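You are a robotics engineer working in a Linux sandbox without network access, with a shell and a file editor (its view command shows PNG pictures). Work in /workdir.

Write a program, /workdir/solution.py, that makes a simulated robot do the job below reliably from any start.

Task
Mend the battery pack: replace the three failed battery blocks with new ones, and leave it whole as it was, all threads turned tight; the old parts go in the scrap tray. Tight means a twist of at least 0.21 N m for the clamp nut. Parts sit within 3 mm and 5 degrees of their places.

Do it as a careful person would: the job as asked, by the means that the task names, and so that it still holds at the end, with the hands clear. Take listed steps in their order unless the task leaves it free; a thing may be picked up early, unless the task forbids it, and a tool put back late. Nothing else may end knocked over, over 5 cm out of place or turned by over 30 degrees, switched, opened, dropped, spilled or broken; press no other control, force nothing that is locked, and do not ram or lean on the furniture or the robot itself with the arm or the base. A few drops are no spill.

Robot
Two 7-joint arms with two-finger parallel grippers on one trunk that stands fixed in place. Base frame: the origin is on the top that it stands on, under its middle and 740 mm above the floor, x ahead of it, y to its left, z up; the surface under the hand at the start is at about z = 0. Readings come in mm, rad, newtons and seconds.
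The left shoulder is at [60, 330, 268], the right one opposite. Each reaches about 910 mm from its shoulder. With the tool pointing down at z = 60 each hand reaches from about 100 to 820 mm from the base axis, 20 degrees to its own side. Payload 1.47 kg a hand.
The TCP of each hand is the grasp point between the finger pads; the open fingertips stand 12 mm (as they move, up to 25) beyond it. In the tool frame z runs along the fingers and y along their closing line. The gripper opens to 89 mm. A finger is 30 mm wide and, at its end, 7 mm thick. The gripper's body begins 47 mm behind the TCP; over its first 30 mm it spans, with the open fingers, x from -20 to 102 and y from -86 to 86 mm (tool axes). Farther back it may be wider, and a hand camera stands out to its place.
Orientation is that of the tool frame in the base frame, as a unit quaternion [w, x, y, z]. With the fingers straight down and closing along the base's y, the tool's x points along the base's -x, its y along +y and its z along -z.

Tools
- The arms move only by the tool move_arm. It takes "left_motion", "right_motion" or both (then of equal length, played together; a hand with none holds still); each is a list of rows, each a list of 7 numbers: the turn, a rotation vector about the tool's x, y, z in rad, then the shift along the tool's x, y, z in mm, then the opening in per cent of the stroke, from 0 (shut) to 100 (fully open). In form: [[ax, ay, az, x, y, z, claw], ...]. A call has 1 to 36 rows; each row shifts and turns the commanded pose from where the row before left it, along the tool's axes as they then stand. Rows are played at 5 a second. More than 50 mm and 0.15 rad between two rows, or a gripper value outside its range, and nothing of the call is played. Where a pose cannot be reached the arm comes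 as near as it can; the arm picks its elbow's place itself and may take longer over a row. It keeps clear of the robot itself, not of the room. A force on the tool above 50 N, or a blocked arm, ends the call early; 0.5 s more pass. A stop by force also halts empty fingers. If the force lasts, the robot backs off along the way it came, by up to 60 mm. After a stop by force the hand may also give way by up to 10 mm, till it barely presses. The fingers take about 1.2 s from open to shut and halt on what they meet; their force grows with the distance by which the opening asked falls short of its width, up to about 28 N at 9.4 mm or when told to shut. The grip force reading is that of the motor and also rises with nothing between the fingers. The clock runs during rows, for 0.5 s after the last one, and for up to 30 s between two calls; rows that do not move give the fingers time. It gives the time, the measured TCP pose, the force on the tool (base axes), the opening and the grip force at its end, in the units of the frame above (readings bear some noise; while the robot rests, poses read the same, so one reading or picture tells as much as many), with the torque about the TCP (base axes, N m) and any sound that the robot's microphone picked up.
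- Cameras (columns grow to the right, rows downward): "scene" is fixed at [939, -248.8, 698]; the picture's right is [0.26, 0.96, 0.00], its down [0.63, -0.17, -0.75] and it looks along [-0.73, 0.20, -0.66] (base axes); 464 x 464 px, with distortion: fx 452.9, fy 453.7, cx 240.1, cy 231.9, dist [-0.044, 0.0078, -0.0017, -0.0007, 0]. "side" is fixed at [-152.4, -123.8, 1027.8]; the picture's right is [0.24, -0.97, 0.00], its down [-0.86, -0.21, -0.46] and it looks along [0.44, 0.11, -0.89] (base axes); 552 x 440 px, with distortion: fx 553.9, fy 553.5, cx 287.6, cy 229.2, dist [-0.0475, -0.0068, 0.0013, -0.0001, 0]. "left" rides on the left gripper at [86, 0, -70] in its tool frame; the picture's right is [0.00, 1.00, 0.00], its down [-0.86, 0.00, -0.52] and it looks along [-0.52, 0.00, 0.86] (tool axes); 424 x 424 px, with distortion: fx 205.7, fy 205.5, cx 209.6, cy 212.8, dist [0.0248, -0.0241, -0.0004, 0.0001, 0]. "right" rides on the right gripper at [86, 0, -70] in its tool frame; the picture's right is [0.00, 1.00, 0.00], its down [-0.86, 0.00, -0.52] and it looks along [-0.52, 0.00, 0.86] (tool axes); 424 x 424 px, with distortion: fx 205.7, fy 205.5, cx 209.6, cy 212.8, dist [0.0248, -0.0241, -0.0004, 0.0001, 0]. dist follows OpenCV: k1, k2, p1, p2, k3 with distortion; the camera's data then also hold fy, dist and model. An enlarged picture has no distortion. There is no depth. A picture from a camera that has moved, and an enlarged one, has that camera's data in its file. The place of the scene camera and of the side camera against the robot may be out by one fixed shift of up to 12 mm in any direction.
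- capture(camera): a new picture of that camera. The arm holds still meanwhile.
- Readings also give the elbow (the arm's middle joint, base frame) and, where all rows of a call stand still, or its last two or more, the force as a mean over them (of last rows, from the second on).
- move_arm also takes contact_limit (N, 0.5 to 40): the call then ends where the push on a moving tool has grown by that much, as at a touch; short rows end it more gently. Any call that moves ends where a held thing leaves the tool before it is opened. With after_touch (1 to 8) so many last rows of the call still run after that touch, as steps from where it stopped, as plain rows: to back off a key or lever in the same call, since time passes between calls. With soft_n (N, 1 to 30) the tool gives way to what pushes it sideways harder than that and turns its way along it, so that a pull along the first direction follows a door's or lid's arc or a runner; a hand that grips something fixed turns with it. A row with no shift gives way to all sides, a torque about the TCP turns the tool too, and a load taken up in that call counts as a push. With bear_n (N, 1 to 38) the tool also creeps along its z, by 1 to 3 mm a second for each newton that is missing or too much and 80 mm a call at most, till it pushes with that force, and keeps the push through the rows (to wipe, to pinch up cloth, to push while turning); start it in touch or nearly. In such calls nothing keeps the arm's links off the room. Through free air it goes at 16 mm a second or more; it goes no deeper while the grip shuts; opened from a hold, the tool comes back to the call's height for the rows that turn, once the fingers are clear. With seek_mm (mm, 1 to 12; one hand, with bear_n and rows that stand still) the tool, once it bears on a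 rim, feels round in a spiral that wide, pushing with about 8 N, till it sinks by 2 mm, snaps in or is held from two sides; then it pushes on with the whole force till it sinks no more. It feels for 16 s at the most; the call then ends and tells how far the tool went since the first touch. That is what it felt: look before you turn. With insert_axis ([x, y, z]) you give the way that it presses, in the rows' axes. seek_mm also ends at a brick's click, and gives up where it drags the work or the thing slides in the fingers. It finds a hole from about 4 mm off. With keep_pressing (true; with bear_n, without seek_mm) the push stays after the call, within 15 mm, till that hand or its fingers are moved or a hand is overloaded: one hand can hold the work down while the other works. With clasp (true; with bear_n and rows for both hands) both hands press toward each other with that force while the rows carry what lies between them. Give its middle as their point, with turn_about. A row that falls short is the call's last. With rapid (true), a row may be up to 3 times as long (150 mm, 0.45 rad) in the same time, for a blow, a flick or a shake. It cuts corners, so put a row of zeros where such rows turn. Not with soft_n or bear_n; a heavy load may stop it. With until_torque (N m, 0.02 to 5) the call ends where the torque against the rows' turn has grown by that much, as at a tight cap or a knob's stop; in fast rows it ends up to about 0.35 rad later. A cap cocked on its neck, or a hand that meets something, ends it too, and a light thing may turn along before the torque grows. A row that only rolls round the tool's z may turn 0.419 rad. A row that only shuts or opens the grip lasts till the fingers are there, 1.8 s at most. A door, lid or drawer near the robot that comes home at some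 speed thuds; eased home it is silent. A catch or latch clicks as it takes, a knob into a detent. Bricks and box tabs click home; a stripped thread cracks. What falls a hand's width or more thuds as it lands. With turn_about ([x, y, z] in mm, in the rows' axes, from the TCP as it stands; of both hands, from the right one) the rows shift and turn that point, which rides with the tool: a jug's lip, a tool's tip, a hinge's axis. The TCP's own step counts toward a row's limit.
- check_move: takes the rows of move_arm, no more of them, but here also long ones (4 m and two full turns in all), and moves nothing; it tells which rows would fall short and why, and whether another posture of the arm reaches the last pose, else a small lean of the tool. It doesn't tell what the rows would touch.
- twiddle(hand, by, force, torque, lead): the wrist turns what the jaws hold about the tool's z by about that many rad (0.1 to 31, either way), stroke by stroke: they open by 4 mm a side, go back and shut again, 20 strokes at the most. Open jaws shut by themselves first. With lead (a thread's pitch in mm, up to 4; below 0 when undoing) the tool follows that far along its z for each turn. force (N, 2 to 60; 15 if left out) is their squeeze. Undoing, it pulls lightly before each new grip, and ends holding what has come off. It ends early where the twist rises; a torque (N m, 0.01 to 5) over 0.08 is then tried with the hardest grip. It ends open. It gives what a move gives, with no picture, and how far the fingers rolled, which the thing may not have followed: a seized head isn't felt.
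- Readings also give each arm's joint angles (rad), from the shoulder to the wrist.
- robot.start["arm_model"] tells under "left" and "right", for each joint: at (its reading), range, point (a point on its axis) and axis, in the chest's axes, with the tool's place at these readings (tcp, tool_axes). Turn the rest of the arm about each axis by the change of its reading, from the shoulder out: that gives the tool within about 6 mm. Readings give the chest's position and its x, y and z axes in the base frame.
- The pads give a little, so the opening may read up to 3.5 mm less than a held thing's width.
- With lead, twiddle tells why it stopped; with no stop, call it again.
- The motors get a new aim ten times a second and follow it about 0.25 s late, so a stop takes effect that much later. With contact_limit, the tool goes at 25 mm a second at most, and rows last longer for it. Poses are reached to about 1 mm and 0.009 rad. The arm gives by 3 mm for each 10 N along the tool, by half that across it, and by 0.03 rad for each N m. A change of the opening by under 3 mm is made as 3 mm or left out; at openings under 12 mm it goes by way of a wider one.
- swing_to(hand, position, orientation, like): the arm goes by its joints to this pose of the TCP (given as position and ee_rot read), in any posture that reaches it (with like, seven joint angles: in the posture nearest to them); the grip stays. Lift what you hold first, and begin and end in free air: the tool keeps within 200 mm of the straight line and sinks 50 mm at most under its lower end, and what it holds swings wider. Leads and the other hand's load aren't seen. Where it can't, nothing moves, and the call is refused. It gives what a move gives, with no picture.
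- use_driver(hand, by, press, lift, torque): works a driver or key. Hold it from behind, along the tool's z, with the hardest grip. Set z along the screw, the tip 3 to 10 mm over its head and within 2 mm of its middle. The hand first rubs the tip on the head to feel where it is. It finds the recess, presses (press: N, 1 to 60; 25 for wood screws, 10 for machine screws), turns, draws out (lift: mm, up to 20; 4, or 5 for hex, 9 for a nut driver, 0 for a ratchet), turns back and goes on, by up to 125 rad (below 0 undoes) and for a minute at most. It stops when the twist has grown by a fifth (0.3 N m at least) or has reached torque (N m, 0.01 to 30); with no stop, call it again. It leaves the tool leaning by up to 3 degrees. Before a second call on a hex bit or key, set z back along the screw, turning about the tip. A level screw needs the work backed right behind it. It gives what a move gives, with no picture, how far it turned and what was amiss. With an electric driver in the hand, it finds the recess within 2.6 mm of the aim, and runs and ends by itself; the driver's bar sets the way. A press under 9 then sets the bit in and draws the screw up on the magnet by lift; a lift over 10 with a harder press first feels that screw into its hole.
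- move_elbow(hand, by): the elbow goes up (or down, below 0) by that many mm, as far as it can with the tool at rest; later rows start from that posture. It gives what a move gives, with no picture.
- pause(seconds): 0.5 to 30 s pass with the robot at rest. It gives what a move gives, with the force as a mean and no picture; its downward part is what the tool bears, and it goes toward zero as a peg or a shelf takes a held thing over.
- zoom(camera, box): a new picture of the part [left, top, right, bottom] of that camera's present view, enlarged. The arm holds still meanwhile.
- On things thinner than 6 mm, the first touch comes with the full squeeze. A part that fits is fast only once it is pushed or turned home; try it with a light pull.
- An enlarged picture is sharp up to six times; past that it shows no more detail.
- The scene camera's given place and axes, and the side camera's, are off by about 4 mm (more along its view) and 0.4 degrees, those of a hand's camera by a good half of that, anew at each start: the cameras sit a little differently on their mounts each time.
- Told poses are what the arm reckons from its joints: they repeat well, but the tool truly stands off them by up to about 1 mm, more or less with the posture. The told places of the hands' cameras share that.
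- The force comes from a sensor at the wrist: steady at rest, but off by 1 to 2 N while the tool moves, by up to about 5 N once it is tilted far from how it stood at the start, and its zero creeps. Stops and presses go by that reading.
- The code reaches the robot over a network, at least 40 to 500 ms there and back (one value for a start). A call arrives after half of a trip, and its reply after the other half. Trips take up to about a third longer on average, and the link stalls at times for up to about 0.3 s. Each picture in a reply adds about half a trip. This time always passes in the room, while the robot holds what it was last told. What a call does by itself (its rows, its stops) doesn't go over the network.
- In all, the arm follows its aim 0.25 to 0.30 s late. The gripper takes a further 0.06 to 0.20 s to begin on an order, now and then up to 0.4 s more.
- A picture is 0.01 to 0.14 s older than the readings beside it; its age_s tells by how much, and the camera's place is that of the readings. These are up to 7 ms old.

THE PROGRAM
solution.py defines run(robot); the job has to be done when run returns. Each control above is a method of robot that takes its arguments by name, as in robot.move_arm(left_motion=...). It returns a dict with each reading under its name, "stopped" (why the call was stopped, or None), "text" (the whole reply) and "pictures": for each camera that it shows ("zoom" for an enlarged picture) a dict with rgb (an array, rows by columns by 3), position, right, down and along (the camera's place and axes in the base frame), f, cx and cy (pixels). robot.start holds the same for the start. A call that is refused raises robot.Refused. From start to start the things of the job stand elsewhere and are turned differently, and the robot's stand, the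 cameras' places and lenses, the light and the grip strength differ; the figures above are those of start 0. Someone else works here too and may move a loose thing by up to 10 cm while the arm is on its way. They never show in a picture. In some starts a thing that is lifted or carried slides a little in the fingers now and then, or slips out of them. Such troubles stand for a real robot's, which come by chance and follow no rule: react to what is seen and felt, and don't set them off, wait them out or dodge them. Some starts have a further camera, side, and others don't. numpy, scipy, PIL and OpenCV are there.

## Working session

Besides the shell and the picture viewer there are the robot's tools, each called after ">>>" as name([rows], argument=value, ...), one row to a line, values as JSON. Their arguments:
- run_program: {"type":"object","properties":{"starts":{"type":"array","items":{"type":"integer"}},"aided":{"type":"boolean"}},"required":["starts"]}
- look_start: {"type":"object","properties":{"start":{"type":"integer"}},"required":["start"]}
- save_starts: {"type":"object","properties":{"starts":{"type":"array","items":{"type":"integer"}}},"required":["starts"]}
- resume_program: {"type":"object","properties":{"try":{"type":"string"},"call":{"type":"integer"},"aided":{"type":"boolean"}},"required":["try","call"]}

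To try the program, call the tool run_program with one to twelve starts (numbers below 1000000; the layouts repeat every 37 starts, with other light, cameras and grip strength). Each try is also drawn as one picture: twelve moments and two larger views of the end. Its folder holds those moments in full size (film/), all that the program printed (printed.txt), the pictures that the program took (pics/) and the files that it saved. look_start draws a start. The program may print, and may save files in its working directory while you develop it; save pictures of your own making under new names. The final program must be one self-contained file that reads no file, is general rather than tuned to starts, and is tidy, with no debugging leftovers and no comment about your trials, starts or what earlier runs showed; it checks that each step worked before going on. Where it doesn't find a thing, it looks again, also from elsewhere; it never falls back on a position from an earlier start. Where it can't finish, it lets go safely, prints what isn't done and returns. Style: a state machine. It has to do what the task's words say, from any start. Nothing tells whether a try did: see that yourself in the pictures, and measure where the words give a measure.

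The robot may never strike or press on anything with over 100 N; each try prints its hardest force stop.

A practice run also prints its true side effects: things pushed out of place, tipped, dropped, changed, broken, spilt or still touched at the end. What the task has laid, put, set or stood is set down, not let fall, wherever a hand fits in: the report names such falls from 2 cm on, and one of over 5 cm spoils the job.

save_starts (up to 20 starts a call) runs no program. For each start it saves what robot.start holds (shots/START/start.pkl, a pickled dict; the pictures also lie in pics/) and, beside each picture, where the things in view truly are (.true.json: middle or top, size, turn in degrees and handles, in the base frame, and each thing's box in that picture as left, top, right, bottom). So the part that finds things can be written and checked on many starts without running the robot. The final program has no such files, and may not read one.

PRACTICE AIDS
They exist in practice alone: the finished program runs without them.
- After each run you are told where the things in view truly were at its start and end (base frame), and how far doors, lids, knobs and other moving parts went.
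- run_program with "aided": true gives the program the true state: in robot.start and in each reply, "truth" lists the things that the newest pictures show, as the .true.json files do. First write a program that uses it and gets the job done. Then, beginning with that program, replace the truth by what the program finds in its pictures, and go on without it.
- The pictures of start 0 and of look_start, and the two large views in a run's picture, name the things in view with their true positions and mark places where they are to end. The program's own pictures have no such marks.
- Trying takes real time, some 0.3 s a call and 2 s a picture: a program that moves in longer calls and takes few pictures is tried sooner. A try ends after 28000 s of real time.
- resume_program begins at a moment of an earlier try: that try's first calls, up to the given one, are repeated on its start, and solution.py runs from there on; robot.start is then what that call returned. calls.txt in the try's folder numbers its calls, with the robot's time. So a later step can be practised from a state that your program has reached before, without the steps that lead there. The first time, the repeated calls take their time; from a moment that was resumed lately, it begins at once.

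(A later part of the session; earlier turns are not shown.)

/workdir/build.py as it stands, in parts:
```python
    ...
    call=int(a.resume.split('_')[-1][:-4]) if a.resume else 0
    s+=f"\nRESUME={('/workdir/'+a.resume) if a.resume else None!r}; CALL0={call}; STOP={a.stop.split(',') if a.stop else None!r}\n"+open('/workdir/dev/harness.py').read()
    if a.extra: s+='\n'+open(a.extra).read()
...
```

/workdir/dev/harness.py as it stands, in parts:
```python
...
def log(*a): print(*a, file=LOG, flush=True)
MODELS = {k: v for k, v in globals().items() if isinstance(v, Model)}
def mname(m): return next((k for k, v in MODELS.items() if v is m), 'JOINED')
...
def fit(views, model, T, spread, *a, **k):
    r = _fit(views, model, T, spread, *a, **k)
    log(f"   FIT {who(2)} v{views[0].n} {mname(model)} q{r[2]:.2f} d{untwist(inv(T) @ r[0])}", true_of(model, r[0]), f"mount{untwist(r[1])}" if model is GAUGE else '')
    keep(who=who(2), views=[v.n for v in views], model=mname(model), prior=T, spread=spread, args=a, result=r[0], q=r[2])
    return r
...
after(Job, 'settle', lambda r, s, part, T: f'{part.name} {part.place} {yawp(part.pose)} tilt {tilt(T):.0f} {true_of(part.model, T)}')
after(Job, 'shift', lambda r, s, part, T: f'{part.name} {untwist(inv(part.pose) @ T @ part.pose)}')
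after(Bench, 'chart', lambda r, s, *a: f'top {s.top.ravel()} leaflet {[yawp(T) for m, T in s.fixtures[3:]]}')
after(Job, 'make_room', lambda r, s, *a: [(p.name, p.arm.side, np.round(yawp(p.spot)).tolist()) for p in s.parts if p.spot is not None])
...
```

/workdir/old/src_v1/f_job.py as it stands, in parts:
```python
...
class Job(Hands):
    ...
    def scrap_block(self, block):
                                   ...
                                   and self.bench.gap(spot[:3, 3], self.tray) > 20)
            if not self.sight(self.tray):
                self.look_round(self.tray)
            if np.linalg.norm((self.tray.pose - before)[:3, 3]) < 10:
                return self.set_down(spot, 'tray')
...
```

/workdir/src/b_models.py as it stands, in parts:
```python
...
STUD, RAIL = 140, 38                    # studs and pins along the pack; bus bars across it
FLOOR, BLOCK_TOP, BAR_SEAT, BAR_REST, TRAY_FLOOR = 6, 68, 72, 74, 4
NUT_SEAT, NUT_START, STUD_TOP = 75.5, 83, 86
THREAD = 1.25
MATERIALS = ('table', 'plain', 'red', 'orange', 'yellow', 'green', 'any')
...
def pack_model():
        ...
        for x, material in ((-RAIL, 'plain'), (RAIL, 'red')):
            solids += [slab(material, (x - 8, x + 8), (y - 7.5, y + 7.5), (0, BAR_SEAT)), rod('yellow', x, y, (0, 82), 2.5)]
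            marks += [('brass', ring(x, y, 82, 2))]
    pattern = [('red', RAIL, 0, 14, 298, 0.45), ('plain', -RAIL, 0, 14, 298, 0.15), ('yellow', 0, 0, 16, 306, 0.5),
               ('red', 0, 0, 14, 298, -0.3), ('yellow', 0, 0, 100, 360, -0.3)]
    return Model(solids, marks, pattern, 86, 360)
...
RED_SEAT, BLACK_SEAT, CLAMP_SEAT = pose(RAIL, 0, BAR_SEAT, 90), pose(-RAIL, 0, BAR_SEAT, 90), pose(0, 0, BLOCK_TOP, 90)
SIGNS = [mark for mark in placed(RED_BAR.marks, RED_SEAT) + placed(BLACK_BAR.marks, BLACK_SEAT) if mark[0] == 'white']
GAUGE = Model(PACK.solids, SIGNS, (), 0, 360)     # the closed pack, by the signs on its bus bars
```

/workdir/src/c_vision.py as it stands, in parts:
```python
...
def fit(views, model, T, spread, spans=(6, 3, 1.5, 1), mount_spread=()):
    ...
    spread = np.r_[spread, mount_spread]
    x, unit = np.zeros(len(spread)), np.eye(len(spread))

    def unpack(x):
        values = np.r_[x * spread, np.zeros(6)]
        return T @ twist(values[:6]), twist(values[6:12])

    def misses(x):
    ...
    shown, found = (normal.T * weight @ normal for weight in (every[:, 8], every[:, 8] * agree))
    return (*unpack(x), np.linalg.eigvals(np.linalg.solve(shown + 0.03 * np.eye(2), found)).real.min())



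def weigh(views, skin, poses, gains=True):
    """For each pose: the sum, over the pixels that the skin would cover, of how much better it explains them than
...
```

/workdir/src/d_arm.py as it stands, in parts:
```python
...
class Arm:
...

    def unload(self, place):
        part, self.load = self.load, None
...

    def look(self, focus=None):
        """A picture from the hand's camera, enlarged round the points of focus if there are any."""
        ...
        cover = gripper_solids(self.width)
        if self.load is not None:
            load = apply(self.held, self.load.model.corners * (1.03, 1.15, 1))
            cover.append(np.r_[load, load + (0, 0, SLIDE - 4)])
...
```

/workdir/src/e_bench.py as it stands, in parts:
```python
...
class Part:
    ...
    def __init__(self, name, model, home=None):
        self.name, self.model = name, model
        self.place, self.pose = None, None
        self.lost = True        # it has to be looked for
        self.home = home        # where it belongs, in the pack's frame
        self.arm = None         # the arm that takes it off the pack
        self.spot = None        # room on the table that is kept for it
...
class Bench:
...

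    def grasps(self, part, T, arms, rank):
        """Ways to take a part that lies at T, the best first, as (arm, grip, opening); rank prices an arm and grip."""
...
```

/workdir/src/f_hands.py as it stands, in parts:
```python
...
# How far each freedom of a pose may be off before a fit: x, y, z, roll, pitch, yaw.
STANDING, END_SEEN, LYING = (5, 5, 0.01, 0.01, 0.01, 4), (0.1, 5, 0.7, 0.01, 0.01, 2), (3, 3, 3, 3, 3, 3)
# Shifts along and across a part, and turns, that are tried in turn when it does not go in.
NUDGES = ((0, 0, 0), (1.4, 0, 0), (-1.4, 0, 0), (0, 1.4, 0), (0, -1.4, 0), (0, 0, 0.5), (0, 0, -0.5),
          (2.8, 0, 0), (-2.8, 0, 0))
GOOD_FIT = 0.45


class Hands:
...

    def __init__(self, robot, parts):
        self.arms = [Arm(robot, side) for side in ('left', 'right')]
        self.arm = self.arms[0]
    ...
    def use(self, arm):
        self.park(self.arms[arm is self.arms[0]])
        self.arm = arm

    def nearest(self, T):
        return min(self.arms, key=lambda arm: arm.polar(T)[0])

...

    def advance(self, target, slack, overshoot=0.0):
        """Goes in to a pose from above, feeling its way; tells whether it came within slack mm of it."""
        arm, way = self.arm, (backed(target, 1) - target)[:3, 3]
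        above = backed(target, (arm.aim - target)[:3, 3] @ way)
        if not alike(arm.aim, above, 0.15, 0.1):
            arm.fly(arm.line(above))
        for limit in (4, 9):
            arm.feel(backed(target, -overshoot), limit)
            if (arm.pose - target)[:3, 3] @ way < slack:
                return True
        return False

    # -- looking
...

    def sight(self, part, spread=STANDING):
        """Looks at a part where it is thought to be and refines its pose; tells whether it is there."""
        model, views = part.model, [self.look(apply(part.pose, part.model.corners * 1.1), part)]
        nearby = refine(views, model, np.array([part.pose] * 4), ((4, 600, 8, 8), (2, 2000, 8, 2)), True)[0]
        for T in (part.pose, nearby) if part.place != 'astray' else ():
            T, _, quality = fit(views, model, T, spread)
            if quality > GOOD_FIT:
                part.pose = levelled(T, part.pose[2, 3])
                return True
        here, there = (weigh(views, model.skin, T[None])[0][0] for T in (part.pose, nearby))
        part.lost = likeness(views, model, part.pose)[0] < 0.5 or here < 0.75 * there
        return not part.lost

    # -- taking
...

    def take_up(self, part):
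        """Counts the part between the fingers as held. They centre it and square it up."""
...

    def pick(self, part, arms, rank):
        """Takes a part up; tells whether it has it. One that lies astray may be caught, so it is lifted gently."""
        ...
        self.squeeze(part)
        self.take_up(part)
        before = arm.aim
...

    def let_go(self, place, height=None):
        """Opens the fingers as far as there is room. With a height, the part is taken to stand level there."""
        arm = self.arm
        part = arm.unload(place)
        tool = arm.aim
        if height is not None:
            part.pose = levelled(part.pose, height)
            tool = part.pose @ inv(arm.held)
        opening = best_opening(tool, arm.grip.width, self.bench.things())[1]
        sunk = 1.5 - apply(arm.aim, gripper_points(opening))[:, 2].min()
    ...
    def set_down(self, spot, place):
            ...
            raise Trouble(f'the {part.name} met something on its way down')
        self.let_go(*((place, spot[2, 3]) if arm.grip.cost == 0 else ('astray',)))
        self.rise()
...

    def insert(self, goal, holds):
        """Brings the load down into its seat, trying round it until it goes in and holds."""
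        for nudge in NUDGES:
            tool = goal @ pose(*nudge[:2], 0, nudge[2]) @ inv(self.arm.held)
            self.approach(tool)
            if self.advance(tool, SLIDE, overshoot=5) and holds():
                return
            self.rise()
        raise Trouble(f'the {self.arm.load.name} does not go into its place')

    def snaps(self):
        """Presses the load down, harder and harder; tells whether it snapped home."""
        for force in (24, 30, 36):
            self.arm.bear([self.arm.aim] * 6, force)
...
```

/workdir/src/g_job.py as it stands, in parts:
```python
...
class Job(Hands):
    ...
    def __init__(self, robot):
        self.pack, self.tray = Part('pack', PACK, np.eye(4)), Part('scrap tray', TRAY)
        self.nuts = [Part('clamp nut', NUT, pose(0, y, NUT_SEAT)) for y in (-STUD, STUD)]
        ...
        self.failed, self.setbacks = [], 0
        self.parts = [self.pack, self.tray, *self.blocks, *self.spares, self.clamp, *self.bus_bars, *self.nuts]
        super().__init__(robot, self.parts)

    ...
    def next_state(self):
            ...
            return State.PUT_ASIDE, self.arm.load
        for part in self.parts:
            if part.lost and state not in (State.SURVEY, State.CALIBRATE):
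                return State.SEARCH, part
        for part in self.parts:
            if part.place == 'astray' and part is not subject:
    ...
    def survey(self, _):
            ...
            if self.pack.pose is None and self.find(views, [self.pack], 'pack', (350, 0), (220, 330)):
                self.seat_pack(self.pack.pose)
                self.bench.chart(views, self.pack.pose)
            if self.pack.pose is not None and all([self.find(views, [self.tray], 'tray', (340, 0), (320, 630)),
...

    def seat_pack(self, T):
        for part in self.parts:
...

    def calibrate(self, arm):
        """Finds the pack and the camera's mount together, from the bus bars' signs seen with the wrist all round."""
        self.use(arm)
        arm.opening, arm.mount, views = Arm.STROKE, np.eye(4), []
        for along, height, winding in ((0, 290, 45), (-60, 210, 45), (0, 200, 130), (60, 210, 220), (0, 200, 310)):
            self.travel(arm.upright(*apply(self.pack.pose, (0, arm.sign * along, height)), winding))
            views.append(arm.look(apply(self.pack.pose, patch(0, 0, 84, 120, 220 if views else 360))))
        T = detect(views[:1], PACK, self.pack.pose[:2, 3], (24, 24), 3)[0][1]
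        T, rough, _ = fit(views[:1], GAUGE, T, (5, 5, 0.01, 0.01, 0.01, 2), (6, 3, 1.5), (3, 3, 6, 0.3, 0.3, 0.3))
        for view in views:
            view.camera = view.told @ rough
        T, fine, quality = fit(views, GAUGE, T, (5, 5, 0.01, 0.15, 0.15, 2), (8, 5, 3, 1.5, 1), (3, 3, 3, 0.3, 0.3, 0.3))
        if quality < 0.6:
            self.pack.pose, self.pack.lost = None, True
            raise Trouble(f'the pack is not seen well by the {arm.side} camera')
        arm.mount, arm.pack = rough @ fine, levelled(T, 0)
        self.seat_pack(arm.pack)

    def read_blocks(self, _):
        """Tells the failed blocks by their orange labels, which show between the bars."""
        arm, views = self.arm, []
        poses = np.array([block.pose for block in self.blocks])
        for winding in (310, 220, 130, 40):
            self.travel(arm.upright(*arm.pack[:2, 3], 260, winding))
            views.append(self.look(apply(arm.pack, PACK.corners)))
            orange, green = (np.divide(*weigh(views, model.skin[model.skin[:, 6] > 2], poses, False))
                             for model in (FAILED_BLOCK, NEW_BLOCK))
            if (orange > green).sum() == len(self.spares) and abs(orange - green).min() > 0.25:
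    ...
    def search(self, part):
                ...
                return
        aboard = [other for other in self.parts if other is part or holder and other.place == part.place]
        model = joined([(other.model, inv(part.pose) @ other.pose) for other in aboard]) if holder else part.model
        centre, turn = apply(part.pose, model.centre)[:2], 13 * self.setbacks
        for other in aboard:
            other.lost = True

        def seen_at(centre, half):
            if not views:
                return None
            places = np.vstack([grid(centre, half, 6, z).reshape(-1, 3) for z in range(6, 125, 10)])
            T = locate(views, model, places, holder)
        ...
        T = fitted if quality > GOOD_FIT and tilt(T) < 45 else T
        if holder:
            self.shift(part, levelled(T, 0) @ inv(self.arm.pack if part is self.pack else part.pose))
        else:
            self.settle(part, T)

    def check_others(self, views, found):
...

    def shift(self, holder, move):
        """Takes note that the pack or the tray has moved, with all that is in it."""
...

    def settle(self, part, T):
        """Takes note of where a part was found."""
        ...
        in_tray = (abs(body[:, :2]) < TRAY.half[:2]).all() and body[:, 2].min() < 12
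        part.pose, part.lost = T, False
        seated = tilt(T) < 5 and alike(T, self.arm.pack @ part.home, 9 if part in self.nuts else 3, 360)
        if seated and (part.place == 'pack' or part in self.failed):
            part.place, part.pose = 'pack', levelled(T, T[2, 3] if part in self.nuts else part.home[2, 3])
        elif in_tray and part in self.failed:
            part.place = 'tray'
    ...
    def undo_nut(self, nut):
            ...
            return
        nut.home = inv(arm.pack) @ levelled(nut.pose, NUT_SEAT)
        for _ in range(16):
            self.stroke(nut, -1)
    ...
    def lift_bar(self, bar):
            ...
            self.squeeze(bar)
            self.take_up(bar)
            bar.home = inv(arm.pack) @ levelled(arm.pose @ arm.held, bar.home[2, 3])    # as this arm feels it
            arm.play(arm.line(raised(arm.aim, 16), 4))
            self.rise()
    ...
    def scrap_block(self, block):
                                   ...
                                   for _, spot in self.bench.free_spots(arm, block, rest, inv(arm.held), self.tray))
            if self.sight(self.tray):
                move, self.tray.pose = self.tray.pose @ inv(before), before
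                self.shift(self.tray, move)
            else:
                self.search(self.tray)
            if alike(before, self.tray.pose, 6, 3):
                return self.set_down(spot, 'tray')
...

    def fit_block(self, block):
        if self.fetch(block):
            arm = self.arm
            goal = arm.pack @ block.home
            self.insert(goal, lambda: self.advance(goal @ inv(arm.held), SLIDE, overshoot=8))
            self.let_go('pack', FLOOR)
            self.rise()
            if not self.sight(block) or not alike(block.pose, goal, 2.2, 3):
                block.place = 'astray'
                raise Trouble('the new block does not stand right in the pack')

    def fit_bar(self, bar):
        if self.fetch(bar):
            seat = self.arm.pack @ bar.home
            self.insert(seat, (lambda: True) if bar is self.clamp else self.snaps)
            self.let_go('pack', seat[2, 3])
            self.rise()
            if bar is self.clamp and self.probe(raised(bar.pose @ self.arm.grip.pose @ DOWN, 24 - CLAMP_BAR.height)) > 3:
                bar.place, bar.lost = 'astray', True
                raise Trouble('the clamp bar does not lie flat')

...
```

```bash
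cd /workdir; grep -n 'IN_HAND' old/src_v1/*.py | head; grep -l seek_mm dev/*.py; cp -r src old/src_v2a
python - <<'E'
import re
def sub(f,a,b,n=1):
    s=open(f).read(); assert s.count(a)>=1,(f,a); assert n!=1 or s.count(a)==1,(f,a,s.count(a)); open(f,'w').write(s.replace(a,b))
B='src/b_models.py'; C='src/c_vision.py'; D='src/d_arm.py'; E='src/e_bench.py'; F='src/f_hands.py'; G='src/g_job.py'
sub(B,'''SIGNS = [mark for mark in placed(RED_BAR.marks, RED_SEAT) + placed(BLACK_BAR.marks, BLACK_SEAT) if mark[0] == 'white']
GAUGE = Model(PACK.solids, SIGNS, (), 0, 360)     # the closed pack, by the signs on its bus bars
''','''

def gauge_model(red_on, black_on):
    """The pack by its finest marks: the signs on the bus bars that are on it, and the pins of those that are off."""
    marks, pins = [], [('brass', ring(x, 0, PIN_TOP - BAR_SEAT, 2)) for x in (-STUD, STUD)]
    for bar, seat, on in ((RED_BAR, RED_SEAT, red_on), (BLACK_BAR, BLACK_SEAT, black_on)):
        marks += placed([mark for mark in bar.marks if mark[0] == 'white'] if on else pins, seat)
    return Model(PACK.solids, marks, (), 0, 360)
''')
sub(B,'''FLOOR, BLOCK_TOP, BAR_SEAT, BAR_REST, TRAY_FLOOR = 6, 68, 72, 74, 4''','''FLOOR, BLOCK_TOP, BAR_SEAT, PIN_TOP, TRAY_FLOOR = 6, 68, 72, 82, 4''')
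sub(B,'''            solids += [slab(material, (x - 8, x + 8), (y - 7.5, y + 7.5), (0, BAR_SEAT)), rod('yellow', x, y, (0, 82), 2.5)]
            marks += [('brass', ring(x, y, 82, 2))]
''','''            solids += [slab(material, (x - 8, x + 8), (y - 7.5, y + 7.5), (0, BAR_SEAT)),
                       rod('yellow', x, y, (0, PIN_TOP), 2.5)]
            marks += [('brass', ring(x, y, PIN_TOP, 2))]
''')
sub(C,'''    x, unit = np.zeros(len(spread)), np.eye(len(spread))

    def unpack(x):
        values = np.r_[x * spread, np.zeros(6)]
        return T @ twist(values[:6]), twist(values[6:12])
''','''    x, unit, pivot = np.zeros(len(spread)), np.eye(len(spread)), pose(z=model.face)

    def unpack(x):
        values = np.r_[x * spread, np.zeros(6)]
        return T @ pivot @ twist(values[:6]) @ inv(pivot), twist(values[6:12])
''')
sub(C,'''real.min())



def weigh''','''real.min())


def weigh''')
sub(D,'''    def look(self, focus=None):''','''    def look(self, focus=None, at_load=False):''')
sub(D,'''        if self.load is not None:
            load = apply(self.held, self.load.model.corners * (1.03, 1.15, 1))''','''        if self.load is not None and not at_load:
            load = apply(self.held, self.load.model.corners * (1.03, 1.15, 1))''')
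sub(E,'''    def grasps(self''','''    def shift(self, holder, T):
        """Takes note that the pack or the tray stands at T, with all that is in it."""
        move = T @ inv(holder.pose)
        for part in self.parts:
            if part.place == holder.place:
                part.pose = move @ part.pose

    def grasps(self''')
# hands
sub(F,'''STANDING, END_SEEN, LYING = (5, 5, 0.01, 0.01, 0.01, 4), (0.1, 5, 0.7, 0.01, 0.01, 2), (3, 3, 3, 3, 3, 3)
# Shifts along and across a part, and turns, that are tried in turn when it does not go in.
NUDGES = ((0, 0, 0), (1.4, 0, 0), (-1.4, 0, 0), (0, 1.4, 0), (0, -1.4, 0), (0, 0, 0.5), (0, 0, -0.5),
          (2.8, 0, 0), (-2.8, 0, 0))
GOOD_FIT = 0.45
''','''STANDING, END_SEEN = (5, 5, 0.01, 0.01, 0.01, 4), (0.1, 5, 0.7, 0.01, 0.01, 2)
LYING, IN_HAND = (3, 3, 3, 3, 3, 3), (3, 0.5, 4, 0.3, 4, 0.5)
GOOD_FIT = 0.45
# Shifts of a part along and across itself, and of its ends in a turn, that are tried when it does not go in.
NUDGES = ((0, 0, 0), (1.3, 0, 0), (-1.3, 0, 0), (0, 1.3, 0), (0, -1.3, 0), (0, 0, 1.3), (0, 0, -1.3),
          (2.6, 0, 0), (-2.6, 0, 0))
''')
sub(F,'''    def __init__(self, robot, parts):
        self.arms''','''    def __init__(self, robot, pack, parts):
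        self.pack = pack
        self.arms''')
sub(F,'''        self.park(self.arms[arm is self.arms[0]])
        self.arm = arm
''','''        self.park(self.arms[arm is self.arms[0]])
        self.arm = arm
        if arm.pack is not None:
            self.bench.shift(self.pack, arm.pack)
''')
sub(F,'''    def advance(self, target, slack, overshoot=0.0):
        """Goes in to a pose from above, feeling its way; tells whether it came within slack mm of it."""
        arm, way = self.arm, (backed(target, 1) - target)[:3, 3]
        above = backed(target, (arm.aim - target)[:3, 3] @ way)
        if not alike(arm.aim, above, 0.15, 0.1):
            arm.fly(arm.line(above))
        for limit in (4, 9):
            arm.feel(backed(target, -overshoot), limit)
            if (arm.pose - target)[:3, 3] @ way < slack:
                return True
        return False
''','''    def advance(self, target, slack, overshoot=0.0, rim=0.0):
        """Goes in to a pose from above, feeling its way; tells whether it came within slack mm of it.

        From the height of a rim on it goes slowly, and it pushes harder only once it is past that.
        """
        arm, way = self.arm, (backed(target, 1) - target)[:3, 3]
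        above, end = backed(target, (arm.aim - target)[:3, 3] @ way), backed(target, -overshoot)
        if not alike(arm.aim, above, 0.15, 0.1):
            arm.fly(arm.line(above))
        slow = backed(target, rim + 3) if rim else end
        arm.play(arm.line(slow, 8) + arm.line(end, 1.8, slow), contact_limit=4)
        if slack <= (arm.pose - target)[:3, 3] @ way < (rim - 4 if rim else np.inf):
            arm.feel(end, 9, 2 if rim else 8)
        return (arm.pose - target)[:3, 3] @ way < slack
''')
sub(F,'''    def sight(self, part, spread=STANDING):
        """Looks at a part where it is thought to be and refines its pose; tells whether it is there."""
        model, views = part.model, [self.look(apply(part.pose, part.model.corners * 1.1), part)]
        nearby = refine(views, model, np.array([part.pose] * 4), ((4, 600, 8, 8), (2, 2000, 8, 2)), True)[0]
        for T in (part.pose, nearby) if part.place != 'astray' else ():
            T, _, quality = fit(views, model, T, spread)
            if quality > GOOD_FIT:
                part.pose = levelled(T, part.pose[2, 3])
                return True
        here, there = (weigh(views, model.skin, T[None])[0][0] for T in (part.pose, nearby))
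        part.lost = likeness(views, model, part.pose)[0] < 0.5 or here < 0.75 * there
        return not part.lost
''','''    def sight(self, part, spread=STANDING, strict=False):
        """Looks at a part where it is thought to be; tells whether it is there. Unless strict, its colours will do.

        Its pose is put right if it stands a little off, but in the pack it has to be in its seat.
        """
        model, views = part.model, [self.look(apply(part.pose, part.model.corners * 1.1), part)]
        nearby = refine(views, model, np.array([part.pose] * 4), ((4, 600, 8, 8), (2, 2000, 8, 2)), True)[0]
        for T in (part.pose, nearby) if part.place != 'astray' else ():
            T, _, quality = fit(views, model, T, spread)
            if quality > GOOD_FIT:
                T = levelled(T, part.pose[2, 3])
                if part.place == 'pack':
                    part.lost = not alike(T, part.pose, 3, 360)
                elif not alike(T, part.pose, 1.2, 1):
                    self.bench.shift(part, T)
                return not part.lost
        here, there = (weigh(views, model.skin, T[None])[0][0] for T in (part.pose, nearby))
        part.lost = strict or likeness(views, model, part.pose)[0] < 0.5 or here < 0.75 * there
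        return not part.lost

    def see_load(self):
        """Sees how a block sits in the fingers, in which it may have slid or tipped."""
        arm, model = self.arm, self.arm.load.model
        views = [arm.look(apply(arm.pose @ arm.held, model.corners), at_load=True)]
        T, _, quality = max((fit(views, model, arm.pose @ pose(z=slide) @ arm.held, IN_HAND, (4, 2, 1, 1))
                             for slide in (0, 4, 8, 12)), key=lambda result: result[2])
        if quality < GOOD_FIT:
            raise Trouble(f'the {arm.load.name} does not sit right in the fingers')
        off = untwist(inv(arm.pose) @ T @ arm.grip.pose)
        arm.held = twist(off * (1, 0, 1, 0, 1, 0)) @ inv(arm.grip.pose)

    def feel_load(self, seat, rim):
        """Lets a bar touch the posts of its seat beside its holes. That levels it and tells how far it has slid."""
        arm = self.arm
        tool = raised(seat, rim) @ pose(x=6.5) @ inv(arm.held)
        self.approach(tool)
        if not self.advance(tool, SLIDE, overshoot=4, rim=SLIDE) or (arm.pose - tool)[2, 3] < -2.5:
            raise Trouble(f'the {arm.load.name} does not meet its posts')
        arm.held = pose(z=(arm.pose - tool)[2, 3]) @ arm.held
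        self.rise()
''')
sub(F,'''    def insert(self, goal, holds):
        """Brings the load down into its seat, trying round it until it goes in and holds."""
        for nudge in NUDGES:
            tool = goal @ pose(*nudge[:2], 0, nudge[2]) @ inv(self.arm.held)
            self.approach(tool)
            if self.advance(tool, SLIDE, overshoot=5) and holds():
                return
            self.rise()
        raise Trouble(f'the {self.arm.load.name} does not go into its place')
''','''    def insert(self, goal, rim, slack, holds=lambda: True, prepare=lambda: None):
        """Brings the load down past a rim into its seat, trying round it until it goes in and holds."""
        arm = self.arm
        for along, across, turn in NUDGES:
            seat = goal @ pose(along, across, 0, np.degrees(turn / arm.load.model.half[0]))
            self.approach(seat @ inv(arm.held))
            prepare()
            if self.advance(seat @ inv(arm.held), slack, 5, rim) and holds():
                return
            self.rise()
        raise Trouble(f'the {arm.load.name} does not go into its place')
''')
sub(F,'for force in (24, 30, 36):','for force in (30, 38):')
sub(E,'''        """Takes note that the pack or the tray stands at T, with all that is in it."""
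        move = T @ inv(holder.pose)
        for part in self.parts:
            if part.place == holder.place:
                part.pose = move @ part.pose
''','''        """Takes note that a part stands at T, with all that is in it."""
        move = T @ inv(holder.pose)
        for part in self.contents(holder):
            part.pose = move @ part.pose
''')
sub(E,'''    def shift(self, holder, T):''','''    def contents(self, holder):
        """A part and, if it is the pack or the tray, all that is in it."""
        return [part for part in self.parts
                if part is holder or holder.model in (PACK, TRAY) and part.place == holder.place]

    def shift(self, holder, T):''')
# job
sub(G,'''        self.pack, self.tray = Part('pack', PACK, np.eye(4)), Part('scrap tray', TRAY)''','''        pack, self.tray = Part('pack', PACK, np.eye(4)), Part('scrap tray', TRAY)''')
sub(G,'''        self.parts = [self.pack, self.tray, *self.blocks, *self.spares, self.clamp, *self.bus_bars, *self.nuts]
        super().__init__(robot, self.parts)''','''        self.parts = [pack, self.tray, *self.blocks, *self.spares, self.clamp, *self.bus_bars, *self.nuts]
        super().__init__(robot, pack, self.parts)''')
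sub(G,'''            if part.lost and state not in (State.SURVEY, State.CALIBRATE):''','''            if part.lost and state is not State.SURVEY:''')
s=open(G).read()
a=s.index('    def seat_pack'); b=s.index('    def read_blocks')
s=s[:a]+'''    def calibrate(self, arm):
        """Finds the pack as an arm reckons it, from fine marks seen with the wrist all round.

        Before the work has begun, that also gives the error in the mount of the arm's camera.
        """
        self.use(arm)
        arm.opening, gauge = Arm.STROKE, gauge_model(*(bar.place == 'pack' for bar in self.bus_bars))
        if not self.failed:
            arm.mount, T = np.eye(4), self.pack.pose
            self.travel(arm.upright(*T[:2, 3], 290, 40))
            views = [arm.look(apply(T, patch(0, 0, PIN_TOP, 120, 360)))]
            T = detect(views, PACK, T[:2, 3], (24, 24), 3)[0][1]
            T, arm.mount, _ = fit(views, gauge, T, (5, 5, 0.01, 0.01, 0.01, 2), (6, 3, 1.5), (3, 3, 6, 0.3, 0.3, 0.3))
            self.bench.shift(self.pack, levelled(T, 0))
        T, views = self.pack.pose, []
        for k, (winding, height) in enumerate(product((40, 130, 220, 310), (190, 140))):
            end = 100 if (k + 1) // 2 % 2 else -100
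            self.approach(arm.upright(*apply(T, (0, end, height)), winding))
            views.append(self.look(apply(T, patch(0, 1.1 * end, PIN_TOP, 96, 84))))
        T, mount, quality = fit(views, gauge, T, (5, 5, 0.01, 0.15, 0.15, 2), (8, 5, 3, 1.5, 1), (3, 3, 3, 0.3, 0.3, 0.3))
        if quality < 0.6:
            self.pack.lost = True
            raise Trouble(f'the pack is not seen well by the {arm.side} camera')
        arm.pack, arm.mount = pose(*apply(T, (0, 0, PIN_TOP))[:2], 0, heading(T)), arm.mount if self.failed else arm.mount @ mount
        self.use(arm)

'''+s[b:]
s=s.replace('''                self.seat_pack(self.pack.pose)
''','''                for part in self.parts:
                    if part.home is not None:
                        part.place, part.pose, part.lost = 'pack', self.pack.pose @ part.home, False
''')
s=s.replace('''        aboard = [other for other in self.parts if other is part or holder and other.place == part.place]
''','''        aboard = self.bench.contents(part)
''')
s=s.replace('''        if holder:
            self.shift(part, levelled(T, 0) @ inv(self.arm.pack if part is self.pack else part.pose))
        else:
            self.settle(part, T)
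''','''        for other in aboard:
            other.lost = False
        if holder:
            self.bench.shift(part, levelled(T, 0))
        else:
            self.settle(part, T)
''')
s=s.replace('''        for other in aboard:
            other.lost = True

''','''        for other in aboard:
            other.lost = True
        for arm in self.arms if part is self.pack else ():
            arm.pack = None

''')
a=s.index('    def shift(self, holder, move)'); b=s.index('    def settle')
s=s[:a]+s[b:]
s=s.replace('''        part.pose, part.lost = T, False
        seated = tilt(T) < 5 and alike(T, self.arm.pack @ part.home, 9 if part in self.nuts else 3, 360)
        if seated and (part.place == 'pack' or part in self.failed):
            part.place, part.pose = 'pack', levelled(T, T[2, 3] if part in self.nuts else part.home[2, 3])
''','''        part.pose, seat = T, None if part.home is None else self.pack.pose @ part.home
        if part.place == 'pack' or part in self.failed:
            seat[2, 3] = np.clip(T[2, 3], NUT_SEAT, NUT_START) if part in self.nuts else seat[2, 3]
        if (part.place == 'pack' or part in self.failed) and tilt(T) < 5 and alike(T, seat, 3, 360):
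            part.place, part.pose = 'pack', seat
''')
s=s.replace('''        nut.home = inv(arm.pack) @ levelled(nut.pose, NUT_SEAT)
''','')
s=s.replace('''            bar.home = inv(arm.pack) @ levelled(arm.pose @ arm.held, bar.home[2, 3])    # as this arm feels it
''','')
s=s.replace('''            if self.sight(self.tray):
                move, self.tray.pose = self.tray.pose @ inv(before), before
                self.shift(self.tray, move)
            else:
                self.search(self.tray)
''','''            if not self.sight(self.tray):
                self.search(self.tray)
''')
a=s.index('    def fit_block'); b=s.index('    def start_nut')
s=s[:a]+'''    def fit_block(self, block):
        if self.fetch(block):
            seat = self.arm.pack @ block.home
            self.insert(seat, POCKET, 4, prepare=self.see_load)
            self.let_go('pack', seat)
            self.rise()
            if not self.sight(block, strict=True):
                raise Trouble('the new block does not stand right in the pack')

    def fit_bar(self, bar):
        if self.fetch(bar):
            seat = self.arm.pack @ bar.home
            rim = (STUD_TOP if bar is self.clamp else PIN_TOP) - seat[2, 3]
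            self.feel_load(seat, rim)
            self.insert(seat, rim, 4, lambda: bar is self.clamp or self.snaps())
            self.let_go('pack', seat)
            self.rise()
            if bar is self.clamp and self.probe(raised(seat, 2 * bar.model.half[2]) @ pose(yaw=heading(self.arm.aim) - heading(seat))) > 3:
                bar.place, bar.lost = 'astray', True
                raise Trouble('the clamp bar does not lie flat')

'''+s[b:]
s=s.replace('''        self.insert(pose(*stud, NUT_START, heading(goal)), caught)
        self.let_go('pack', NUT_START - THREAD * turned / 360)
        nut.pose = pose(*stud, nut.pose[2, 3])
''','''        self.insert(pose(*stud, NUT_START, heading(goal)), 0, SLIDE, caught)
        self.let_go('pack', pose(*stud, NUT_START - THREAD * turned / 360))
''')
s=s.replace('''        if not isinstance(trouble, Slip) and arm.pack is not None and arm.polar(self.pack.pose)[0] < 700:
            self.pack.lost |= np.linalg.norm((arm.pose - arm.pack)[:2, 3]) < 260
''','''        if not isinstance(trouble, Slip) and arm.pack is not None and alike(arm.pose, arm.pack, 300, 360):
            self.arms[0].pack = self.arms[1].pack = None
''')
open(G,'w').write(s)
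sub(F,'''    def let_go(self, place, height=None):
        """Opens the fingers as far as there is room. With a height, the part is taken to stand level there."""
        arm = self.arm
        part = arm.unload(place)
        tool = arm.aim
        if height is not None:
            part.pose = levelled(part.pose, height)
            tool = part.pose @ inv(arm.held)
        opening''','''    def let_go(self, place, seat=None):
        """Opens the fingers as far as there is room. The part is taken to stand in a seat if one is given."""
        arm = self.arm
        part, tool = arm.unload(place), arm.aim
        if seat is not None:
            tool = pose(*(seat - part.pose)[:3, 3]) @ arm.pose
            part.pose = seat
        opening''')
sub(F,'''        self.let_go(*((place, spot[2, 3]) if arm.grip.cost == 0 else ('astray',)))''','''        self.let_go(*((place, levelled(arm.pose @ arm.held, spot[2, 3])) if arm.grip.cost == 0 else ('astray',)))''')
sub(B,'''THREAD = 1.25''','''THREAD, POCKET = 1.25, 17               # the nuts' pitch; the depth of a block's pocket''')
E
python build.py
```

```text
old/src_v1/f_job.py:6:STANDING, END_SEEN, IN_HAND = (5, 5, 0.01, 0.01, 0.01, 4), (0.1, 5, 0.7, 0.01, 0.01, 2), (0.1, 0.4, 3, 0.1, 0.2, 0.3)
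old/src_v1/f_job.py:174:        fits = [fit([view], model, raised(arm.pose @ arm.held @ pads, -drop), IN_HAND, (4, 2, 1, 1))
1752 lines
```

```bash
cd /workdir; cat > dev/ed.py <<'E'
def sub(f,a,b,n=1):
    s=open(f).read(); assert s.count(a)>=1,(f,a); assert n!=1 or s.count(a)==1,(f,a,s.count(a)); open(f,'w').write(s.replace(a,b))
def cut(f,a,b,new):
    s=open(f).read(); i=s.index(a); j=s.index(b,i+1) if b else len(s); open(f,'w').write(s[:i]+new+s[j:])
A='src/a_geom.py'; B='src/b_models.py'; C='src/c_vision.py'; D='src/d_arm.py'; E='src/e_bench.py'; F='src/f_hands.py'; G='src/g_job.py'; H='dev/harness.py'
E
python - <<'E'
import sys; sys.path.insert(0,'dev')
from ed import *
sub(G,'''            if bar is self.clamp and self.probe(raised(seat, 2 * bar.model.half[2]) @ pose(yaw=heading(self.arm.aim) - heading(seat))) > 3:''',
'''            handle = levelled(self.arm.aim, seat[2, 3] + 2 * bar.model.half[2])
            if bar is self.clamp and self.probe(handle) > 3:''')
sub(G,'''        part.pose, seat = T, None if part.home is None else self.pack.pose @ part.home
        if part.place == 'pack' or part in self.failed:
            seat[2, 3] = np.clip(T[2, 3], NUT_SEAT, NUT_START) if part in self.nuts else seat[2, 3]
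''','''        part.pose, seat = T, self.pack.pose @ part.home
        if part in self.nuts:
            seat[2, 3] = np.clip(T[2, 3], NUT_SEAT, NUT_START)
''')
sub(E,'''        self.place, self.pose = None, None
        self.lost = True        # it has to be looked for
        self.home = home        # where it belongs, in the pack's frame
''','''        self.place, self.pose = None if home is None else 'pack', None
        self.home = np.eye(4) if home is None else home     # where it belongs, in the pack's frame
        self.lost = True        # it has to be looked for
''')
sub(G,'''                for part in self.parts:
                    if part.home is not None:
                        part.place, part.pose, part.lost = 'pack', self.pack.pose @ part.home, False
''','''                for part in self.bench.contents(self.pack):
                    part.pose, part.lost = self.pack.pose @ part.home, False
''')
sub(F,'''        if quality < GOOD_FIT:
            raise Trouble(f'the {arm.load.name} does not sit right in the fingers')
        off = untwist(inv(arm.pose) @ T @ arm.grip.pose)
        arm.held = twist(off * (1, 0, 1, 0, 1, 0)) @ inv(arm.grip.pose)
''','''        if quality > GOOD_FIT:
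            arm.hold(arm.load, T)
''')
cut(F,'    def take_up(self','    def pick(self','')
sub(F,'self.take_up(part)','arm.hold(part, part.pose)')
sub(G,'self.take_up(bar)','arm.hold(bar, bar.pose)')
sub(D,'''    def unload(self, place):''','''    def hold(self, part, T):
        """Counts a part at the pose T as held. The fingers centre it and square it up."""
        off = untwist(inv(self.pose) @ T @ self.grip.pose)
        self.load, self.held, part.place = part, twist(off * (1, 0, 1, 0, 1, 0)) @ inv(self.grip.pose), 'hand'

    def unload(self, place):''')
sub(G,'''        T, mount, quality = fit(views, gauge, T, (5, 5, 0.01, 0.15, 0.15, 2), (8, 5, 3, 1.5, 1), (3, 3, 3, 0.3, 0.3, 0.3))
''','''        T, mount, quality = fit(views, gauge, T, (5, 5, 0.01, 0.15, 0.15, 2), (8, 5, 3, 1.5, 1), MOUNT)
''')
sub(G,'''(6, 3, 1.5), (3, 3, 6, 0.3, 0.3, 0.3))''','''(6, 3, 1.5), MOUNT)''')
sub(G,'''        arm.pack, arm.mount = pose(*apply(T, (0, 0, PIN_TOP))[:2], 0, heading(T)), arm.mount if self.failed else arm.mount @ mount
''','''        if not self.failed:
            arm.mount = arm.mount @ mount
        arm.pack = levelled(T @ pose(z=PIN_TOP), 0)
''')
sub(F,'''LYING, IN_HAND = (3, 3, 3, 3, 3, 3), (3, 0.5, 4, 0.3, 4, 0.5)''','''LYING, IN_HAND, MOUNT = (3, 3, 3, 3, 3, 3), (3, 0.5, 4, 0.3, 4, 0.5), (3, 3, 4, 0.3, 0.3, 0.3)''')
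# harness
sub(H,'''MODELS = {k: v''','''gauge_model = cache(gauge_model); GAUGE = gauge_model(True, True); GAUGE0 = gauge_model(False, False); GAUGE1 = gauge_model(True, False); GAUGE2 = gauge_model(False, True)
MODELS = {k: v''')
sub(H,'''if model is GAUGE else '')
    keep''','''if 'GAUGE' in mname(model) else '', f"at{yawp(r[0] @ pose(z=PIN_TOP))}" if 'GAUGE' in mname(model) else '')
    keep''')
sub(H,'''after(Job, 'shift', lambda r, s, part, T: f'{part.name} {untwist(inv(part.pose) @ T @ part.pose)}')
''','''after(Hands, 'see_load', lambda r, s: f'{untwist(s.arm.held @ s.arm.grip.pose)}')
after(Hands, 'feel_load', lambda r, s, *a: f'{untwist(s.arm.held @ s.arm.grip.pose)}')
''')
E
cat > dev/x5.py <<'E'
def experiment(job):
    job.survey(None)
    for arm in job.arms: job.calibrate(arm)
    job.read_blocks(None); job.make_room(None)
    # leaflet
    arm = job.arm
    L = job.bench.fixtures[3][1]
    log('leaflet', yawp(L))
    c = apply(L, (-95, 0, 200))
    for dy in (-90, 90):
        tool = pose(c[0] - 230, c[1] + dy, 290, 180) @ DOWN @ pose(pitch=-35)
        tool = pose(c[0] - 230, c[1] + dy, 290, 0) @ DOWN @ pose(pitch=-25)
        try:
            job.travel(tool); arm.look(None)
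            arm.look(apply(L, box((-95, -95), (dy - 110, dy + 110), (80, 330))))
        except Trouble as e: log('leaflet', e)
    for nut, top in zip(job.nuts, (0.5, 9)):
        job.reach_for(nut, [nut.arm], lambda _, grip: 1000 * grip.cost)
        arm, axis = job.arm, nut.pose[:2, 3]
        arm.spin(arm.aim, axis, arm.sign * arm.wrist)
        job.squeeze(nut)
        a = 0
        def step(d):
            nonlocal a
            a += arm.spin(arm.aim, axis, d, THREAD)[0]
            t = arm.read('ft_torque')[2]
            log(f'TQ {a:.1f} {t}'); return t
        for k in range(10): step(-2)
        step(-30)
        step(20)
        for k in range(45):
            if abs(step(2.5)) > top: break
        arm.set_fingers(NUT.width + 12); job.rise()
E
python build.py --dev --extra dev/x5.py
```

```text
1916 lines
```

>>> run_program(starts=[4], aided=true)

```text
start 4: the program ran to its end; ended at 256 s after 179 calls; force stops 0; side effects: none; picture: runs/023_start4/film.png
truly, at the start (base frame, mm): battery block middle [375.0, 395.0, 33.0], turned 133.0 degrees; battery block middle [365.0, 3.0, 39.0], turned -90.0 degrees; battery block middle [246.0, 299.0, 33.0], turned -96.0 degrees; battery block middle [365.0, -81.0, 39.0], turned -90.0 degrees; battery block middle [365.0, -123.0, 39.0], turned -90.0 degrees; battery block middle [327.0, 202.0, 33.0], turned 150.0 degrees; clamp bar middle [365.0, -60.0, 80.0], turned -90.0 degrees; red bus bar middle [403.0, -60.0, 84.0], turned -90.0 degrees; black bus bar middle [327.0, -60.0, 84.0], turned -90.0 degrees; clamp nut middle [365.0, 80.0, 91.0], turned -90.0 degrees; clamp nut middle [365.0, -200.0, 91.0], turned -90.0 degrees; failed battery block middle [365.0, 45.0,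 39.0], turned -90.0 degrees; failed battery block middle [365.0, -39.0, 39.0], turned -90.0 degrees; failed battery block middle [365.0, -165.0, 39.0], turned -90.0 degrees; scrap tray top [345.0, -390.0, 4.0], turned -90.0 degrees; scrap tray middle [345.0, -390.0, 20.0], turned -90.0 degrees
truly, at the end (base frame, mm): battery block middle [375.0, 395.0, 33.0], turned 133.0 degrees; battery block middle [365.0, 3.0, 39.0], turned -90.0 degrees; battery block middle [246.0, 299.0, 33.0], turned -96.0 degrees; battery block middle [365.0, -81.0, 39.0], turned -90.0 degrees; battery block middle [365.0, -123.0, 39.0], turned -90.0 degrees; battery block middle [327.0, 202.0, 33.0], turned 150.0 degrees; clamp bar middle [365.0, -60.0, 80.0], turned -90.0 degrees; red bus bar middle [403.0, -60.0, 84.0], turned -90.0 degrees; black bus bar middle [327.0, -60.0, 84.0], turned -90.0 degrees; clamp nut middle [365.0, 80.0, 91.0], turned -106.0 degrees; clamp nut middle [365.0, -200.0, 91.0], turned -126.0 degrees; failed battery block middle [365.0, 45.0, 39.0], turned -90.0 degrees; failed battery block middle [365.0, -39.0, 39.0], turned -90.0 degrees; failed battery block middle [365.0, -165.0, 39.0], turned -90.0 degrees; scrap tray top [345.0, -390.0, 4.0], turned -90.0 degrees; battery cradle middle [365.0, -60.0, 43.0], turned -90.0 degrees
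clock 256 calls 179
```

```bash
cd /workdir; grep -E 'FIT|leaflet|heard|TROUBLE|Trace' runs/023_start4/log.txt | cut -c1-260; grep TQ runs/023_start4/log.txt | awk '{printf "%s:%s  ", $2,$3}'; ls runs/023_start4/v | tail -8
```

```text
   CHART top [  40. -645.  695.  540.] leaflet [array([ 575.6 ,   11.93, -109.76,    5.  ])]
   FIT experiment/calibrate v5 GAUGE q0.78 d[ 2.85  0.14 -0.    0.    0.    0.25] err[-4.15 -0.86 -0.  ] dyaw0.2 tilt0 mount[-0.27  0.09 -3.69  0.   -0.03 -0.01] at[360.85 -60.86  82.     0.25]
   FIT experiment/calibrate v6 GAUGE q0.95 d[ 3.85  0.97 -0.   -0.01  0.01 -0.24] err[-0.29  0.14 -0.  ] dyaw0.0 tilt0 mount[ 2.52  2.27  1.16 -0.21 -0.15 -0.08] at[364.71 -59.86  82.     0.01]
   FIT experiment/calibrate v14 GAUGE q0.77 d[ 3.02 -0.89 -0.    0.    0.    0.16] err[-3.27 -0.75 -0.  ] dyaw0.2 tilt0 mount[ 0.35  0.13 -4.11  0.02 -0.03 -0.02] at[361.73 -60.75  82.     0.16]
   FIT experiment/calibrate v15 GAUGE q0.94 d[ 3.1   0.35 -0.    0.02 -0.03 -0.12] err[-0.22 -0.43 -0.  ] dyaw0.0 tilt0 mount[-0.91  1.64  0.98 -0.1   0.17  0.4 ] at[364.78 -60.43  82.     0.04]
leaflet [ 575.6    11.93 -109.76    5.  ]
   FIT close_in/sight v28 NUT q0.60 d[-0.78 -0.3   0.   -0.   -0.    0.03] err[-0.89 -0.72 -0.5 ] dyaw0.0 tilt0  
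   FIT close_in/sight v29 NUT q0.70 d[-0.28 -0.3  -0.   -0.   -0.    0.1 ] err[-0.6  -0.16 -0.5 ] dyaw0.0 tilt0  
-1.8:-0.07  -3.6:-0.08  -5.5:-0.06  -7.7:-0.04  -9.8:-0.07  -11.6:-0.05  -13.3:-0.04  -15.4:-0.03  -17.3:-0.04  -19.2:-0.06  -49.2:-0.03  -29.4:0.06  -27.0:0.05  -24.4:0.06  -22.2:0.06  -19.9:0.07  -17.6:0.06  -15.3:0.08  -13.0:0.06  -10.8:0.1  -8.5:0.09  -6.1:0.07  -3.8:0.09  -1.7:0.12  0.6:0.14  2.7:0.11  4.8:0.17  6.7:0.18  8.6:0.2  10.6:0.22  12.6:0.24  14.8:0.21  16.6:0.18  18.6:0.27  20.6:0.28  22.3:0.29  24.1:0.36  25.8:0.44  27.4:0.45  28.8:0.38  30.3:0.49  31.7:0.47  33.4:0.45  35.0:0.38  36.5:0.37  38.2:0.34  39.9:0.32  41.9:0.26  43.8:0.23  45.6:0.26  47.8:0.2  49.7:0.27  51.5:0.42  53.2:0.5  54.7:0.57  -1.4:-0.19  -2.8:-0.2  -4.3:-0.31  -5.4:-0.24  -6.8:-0.24  -8.3:-0.21  -9.8:-0.25  -11.4:-0.16  -12.8:-0.2  -14.2:-0.11  -44.1:0.01  -24.2:0.12  -22.2:0.18  -19.9:0.16  -17.7:0.16  -15.5:0.18  -13.5:0.22  -11.4:0.22  -9.5:0.18  -7.5:0.2  -5.6:0.22  -3.4:0.3  -1.5:0.29  0.4:0.31  2.2:0.37  4.1:0.35  6.0:0.41  7.7:0.42  9.5:0.4  11.1:0.49  12.8:0.52  14.4:0.53  16.3:0.46  18.0:0.37  20.1:0.39  22.0:0.35  24.1:0.33  26.0:0.33  28.1:0.29  30.2:0.22  32.5:0.16  34.5:0.17  36.5:0.3  38.1:0.39  39.6:0.47  41.4:0.45  43.4:0.44  45.4:0.39  47.4:0.38  49.2:0.33  51.4:0.31  53.4:0.27  55.6:0.18  57.5:0.22  59.9:0.21  62.0:0.3  63.7:0.45  022.pkl
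023.pkl
024.pkl
025.pkl
026.pkl
027.pkl
028.pkl
029.pkl
```

```bash
cd /workdir; python dev/fv.py 2 2 023_start4:24,25,26,27
```

```text
(no output)
```

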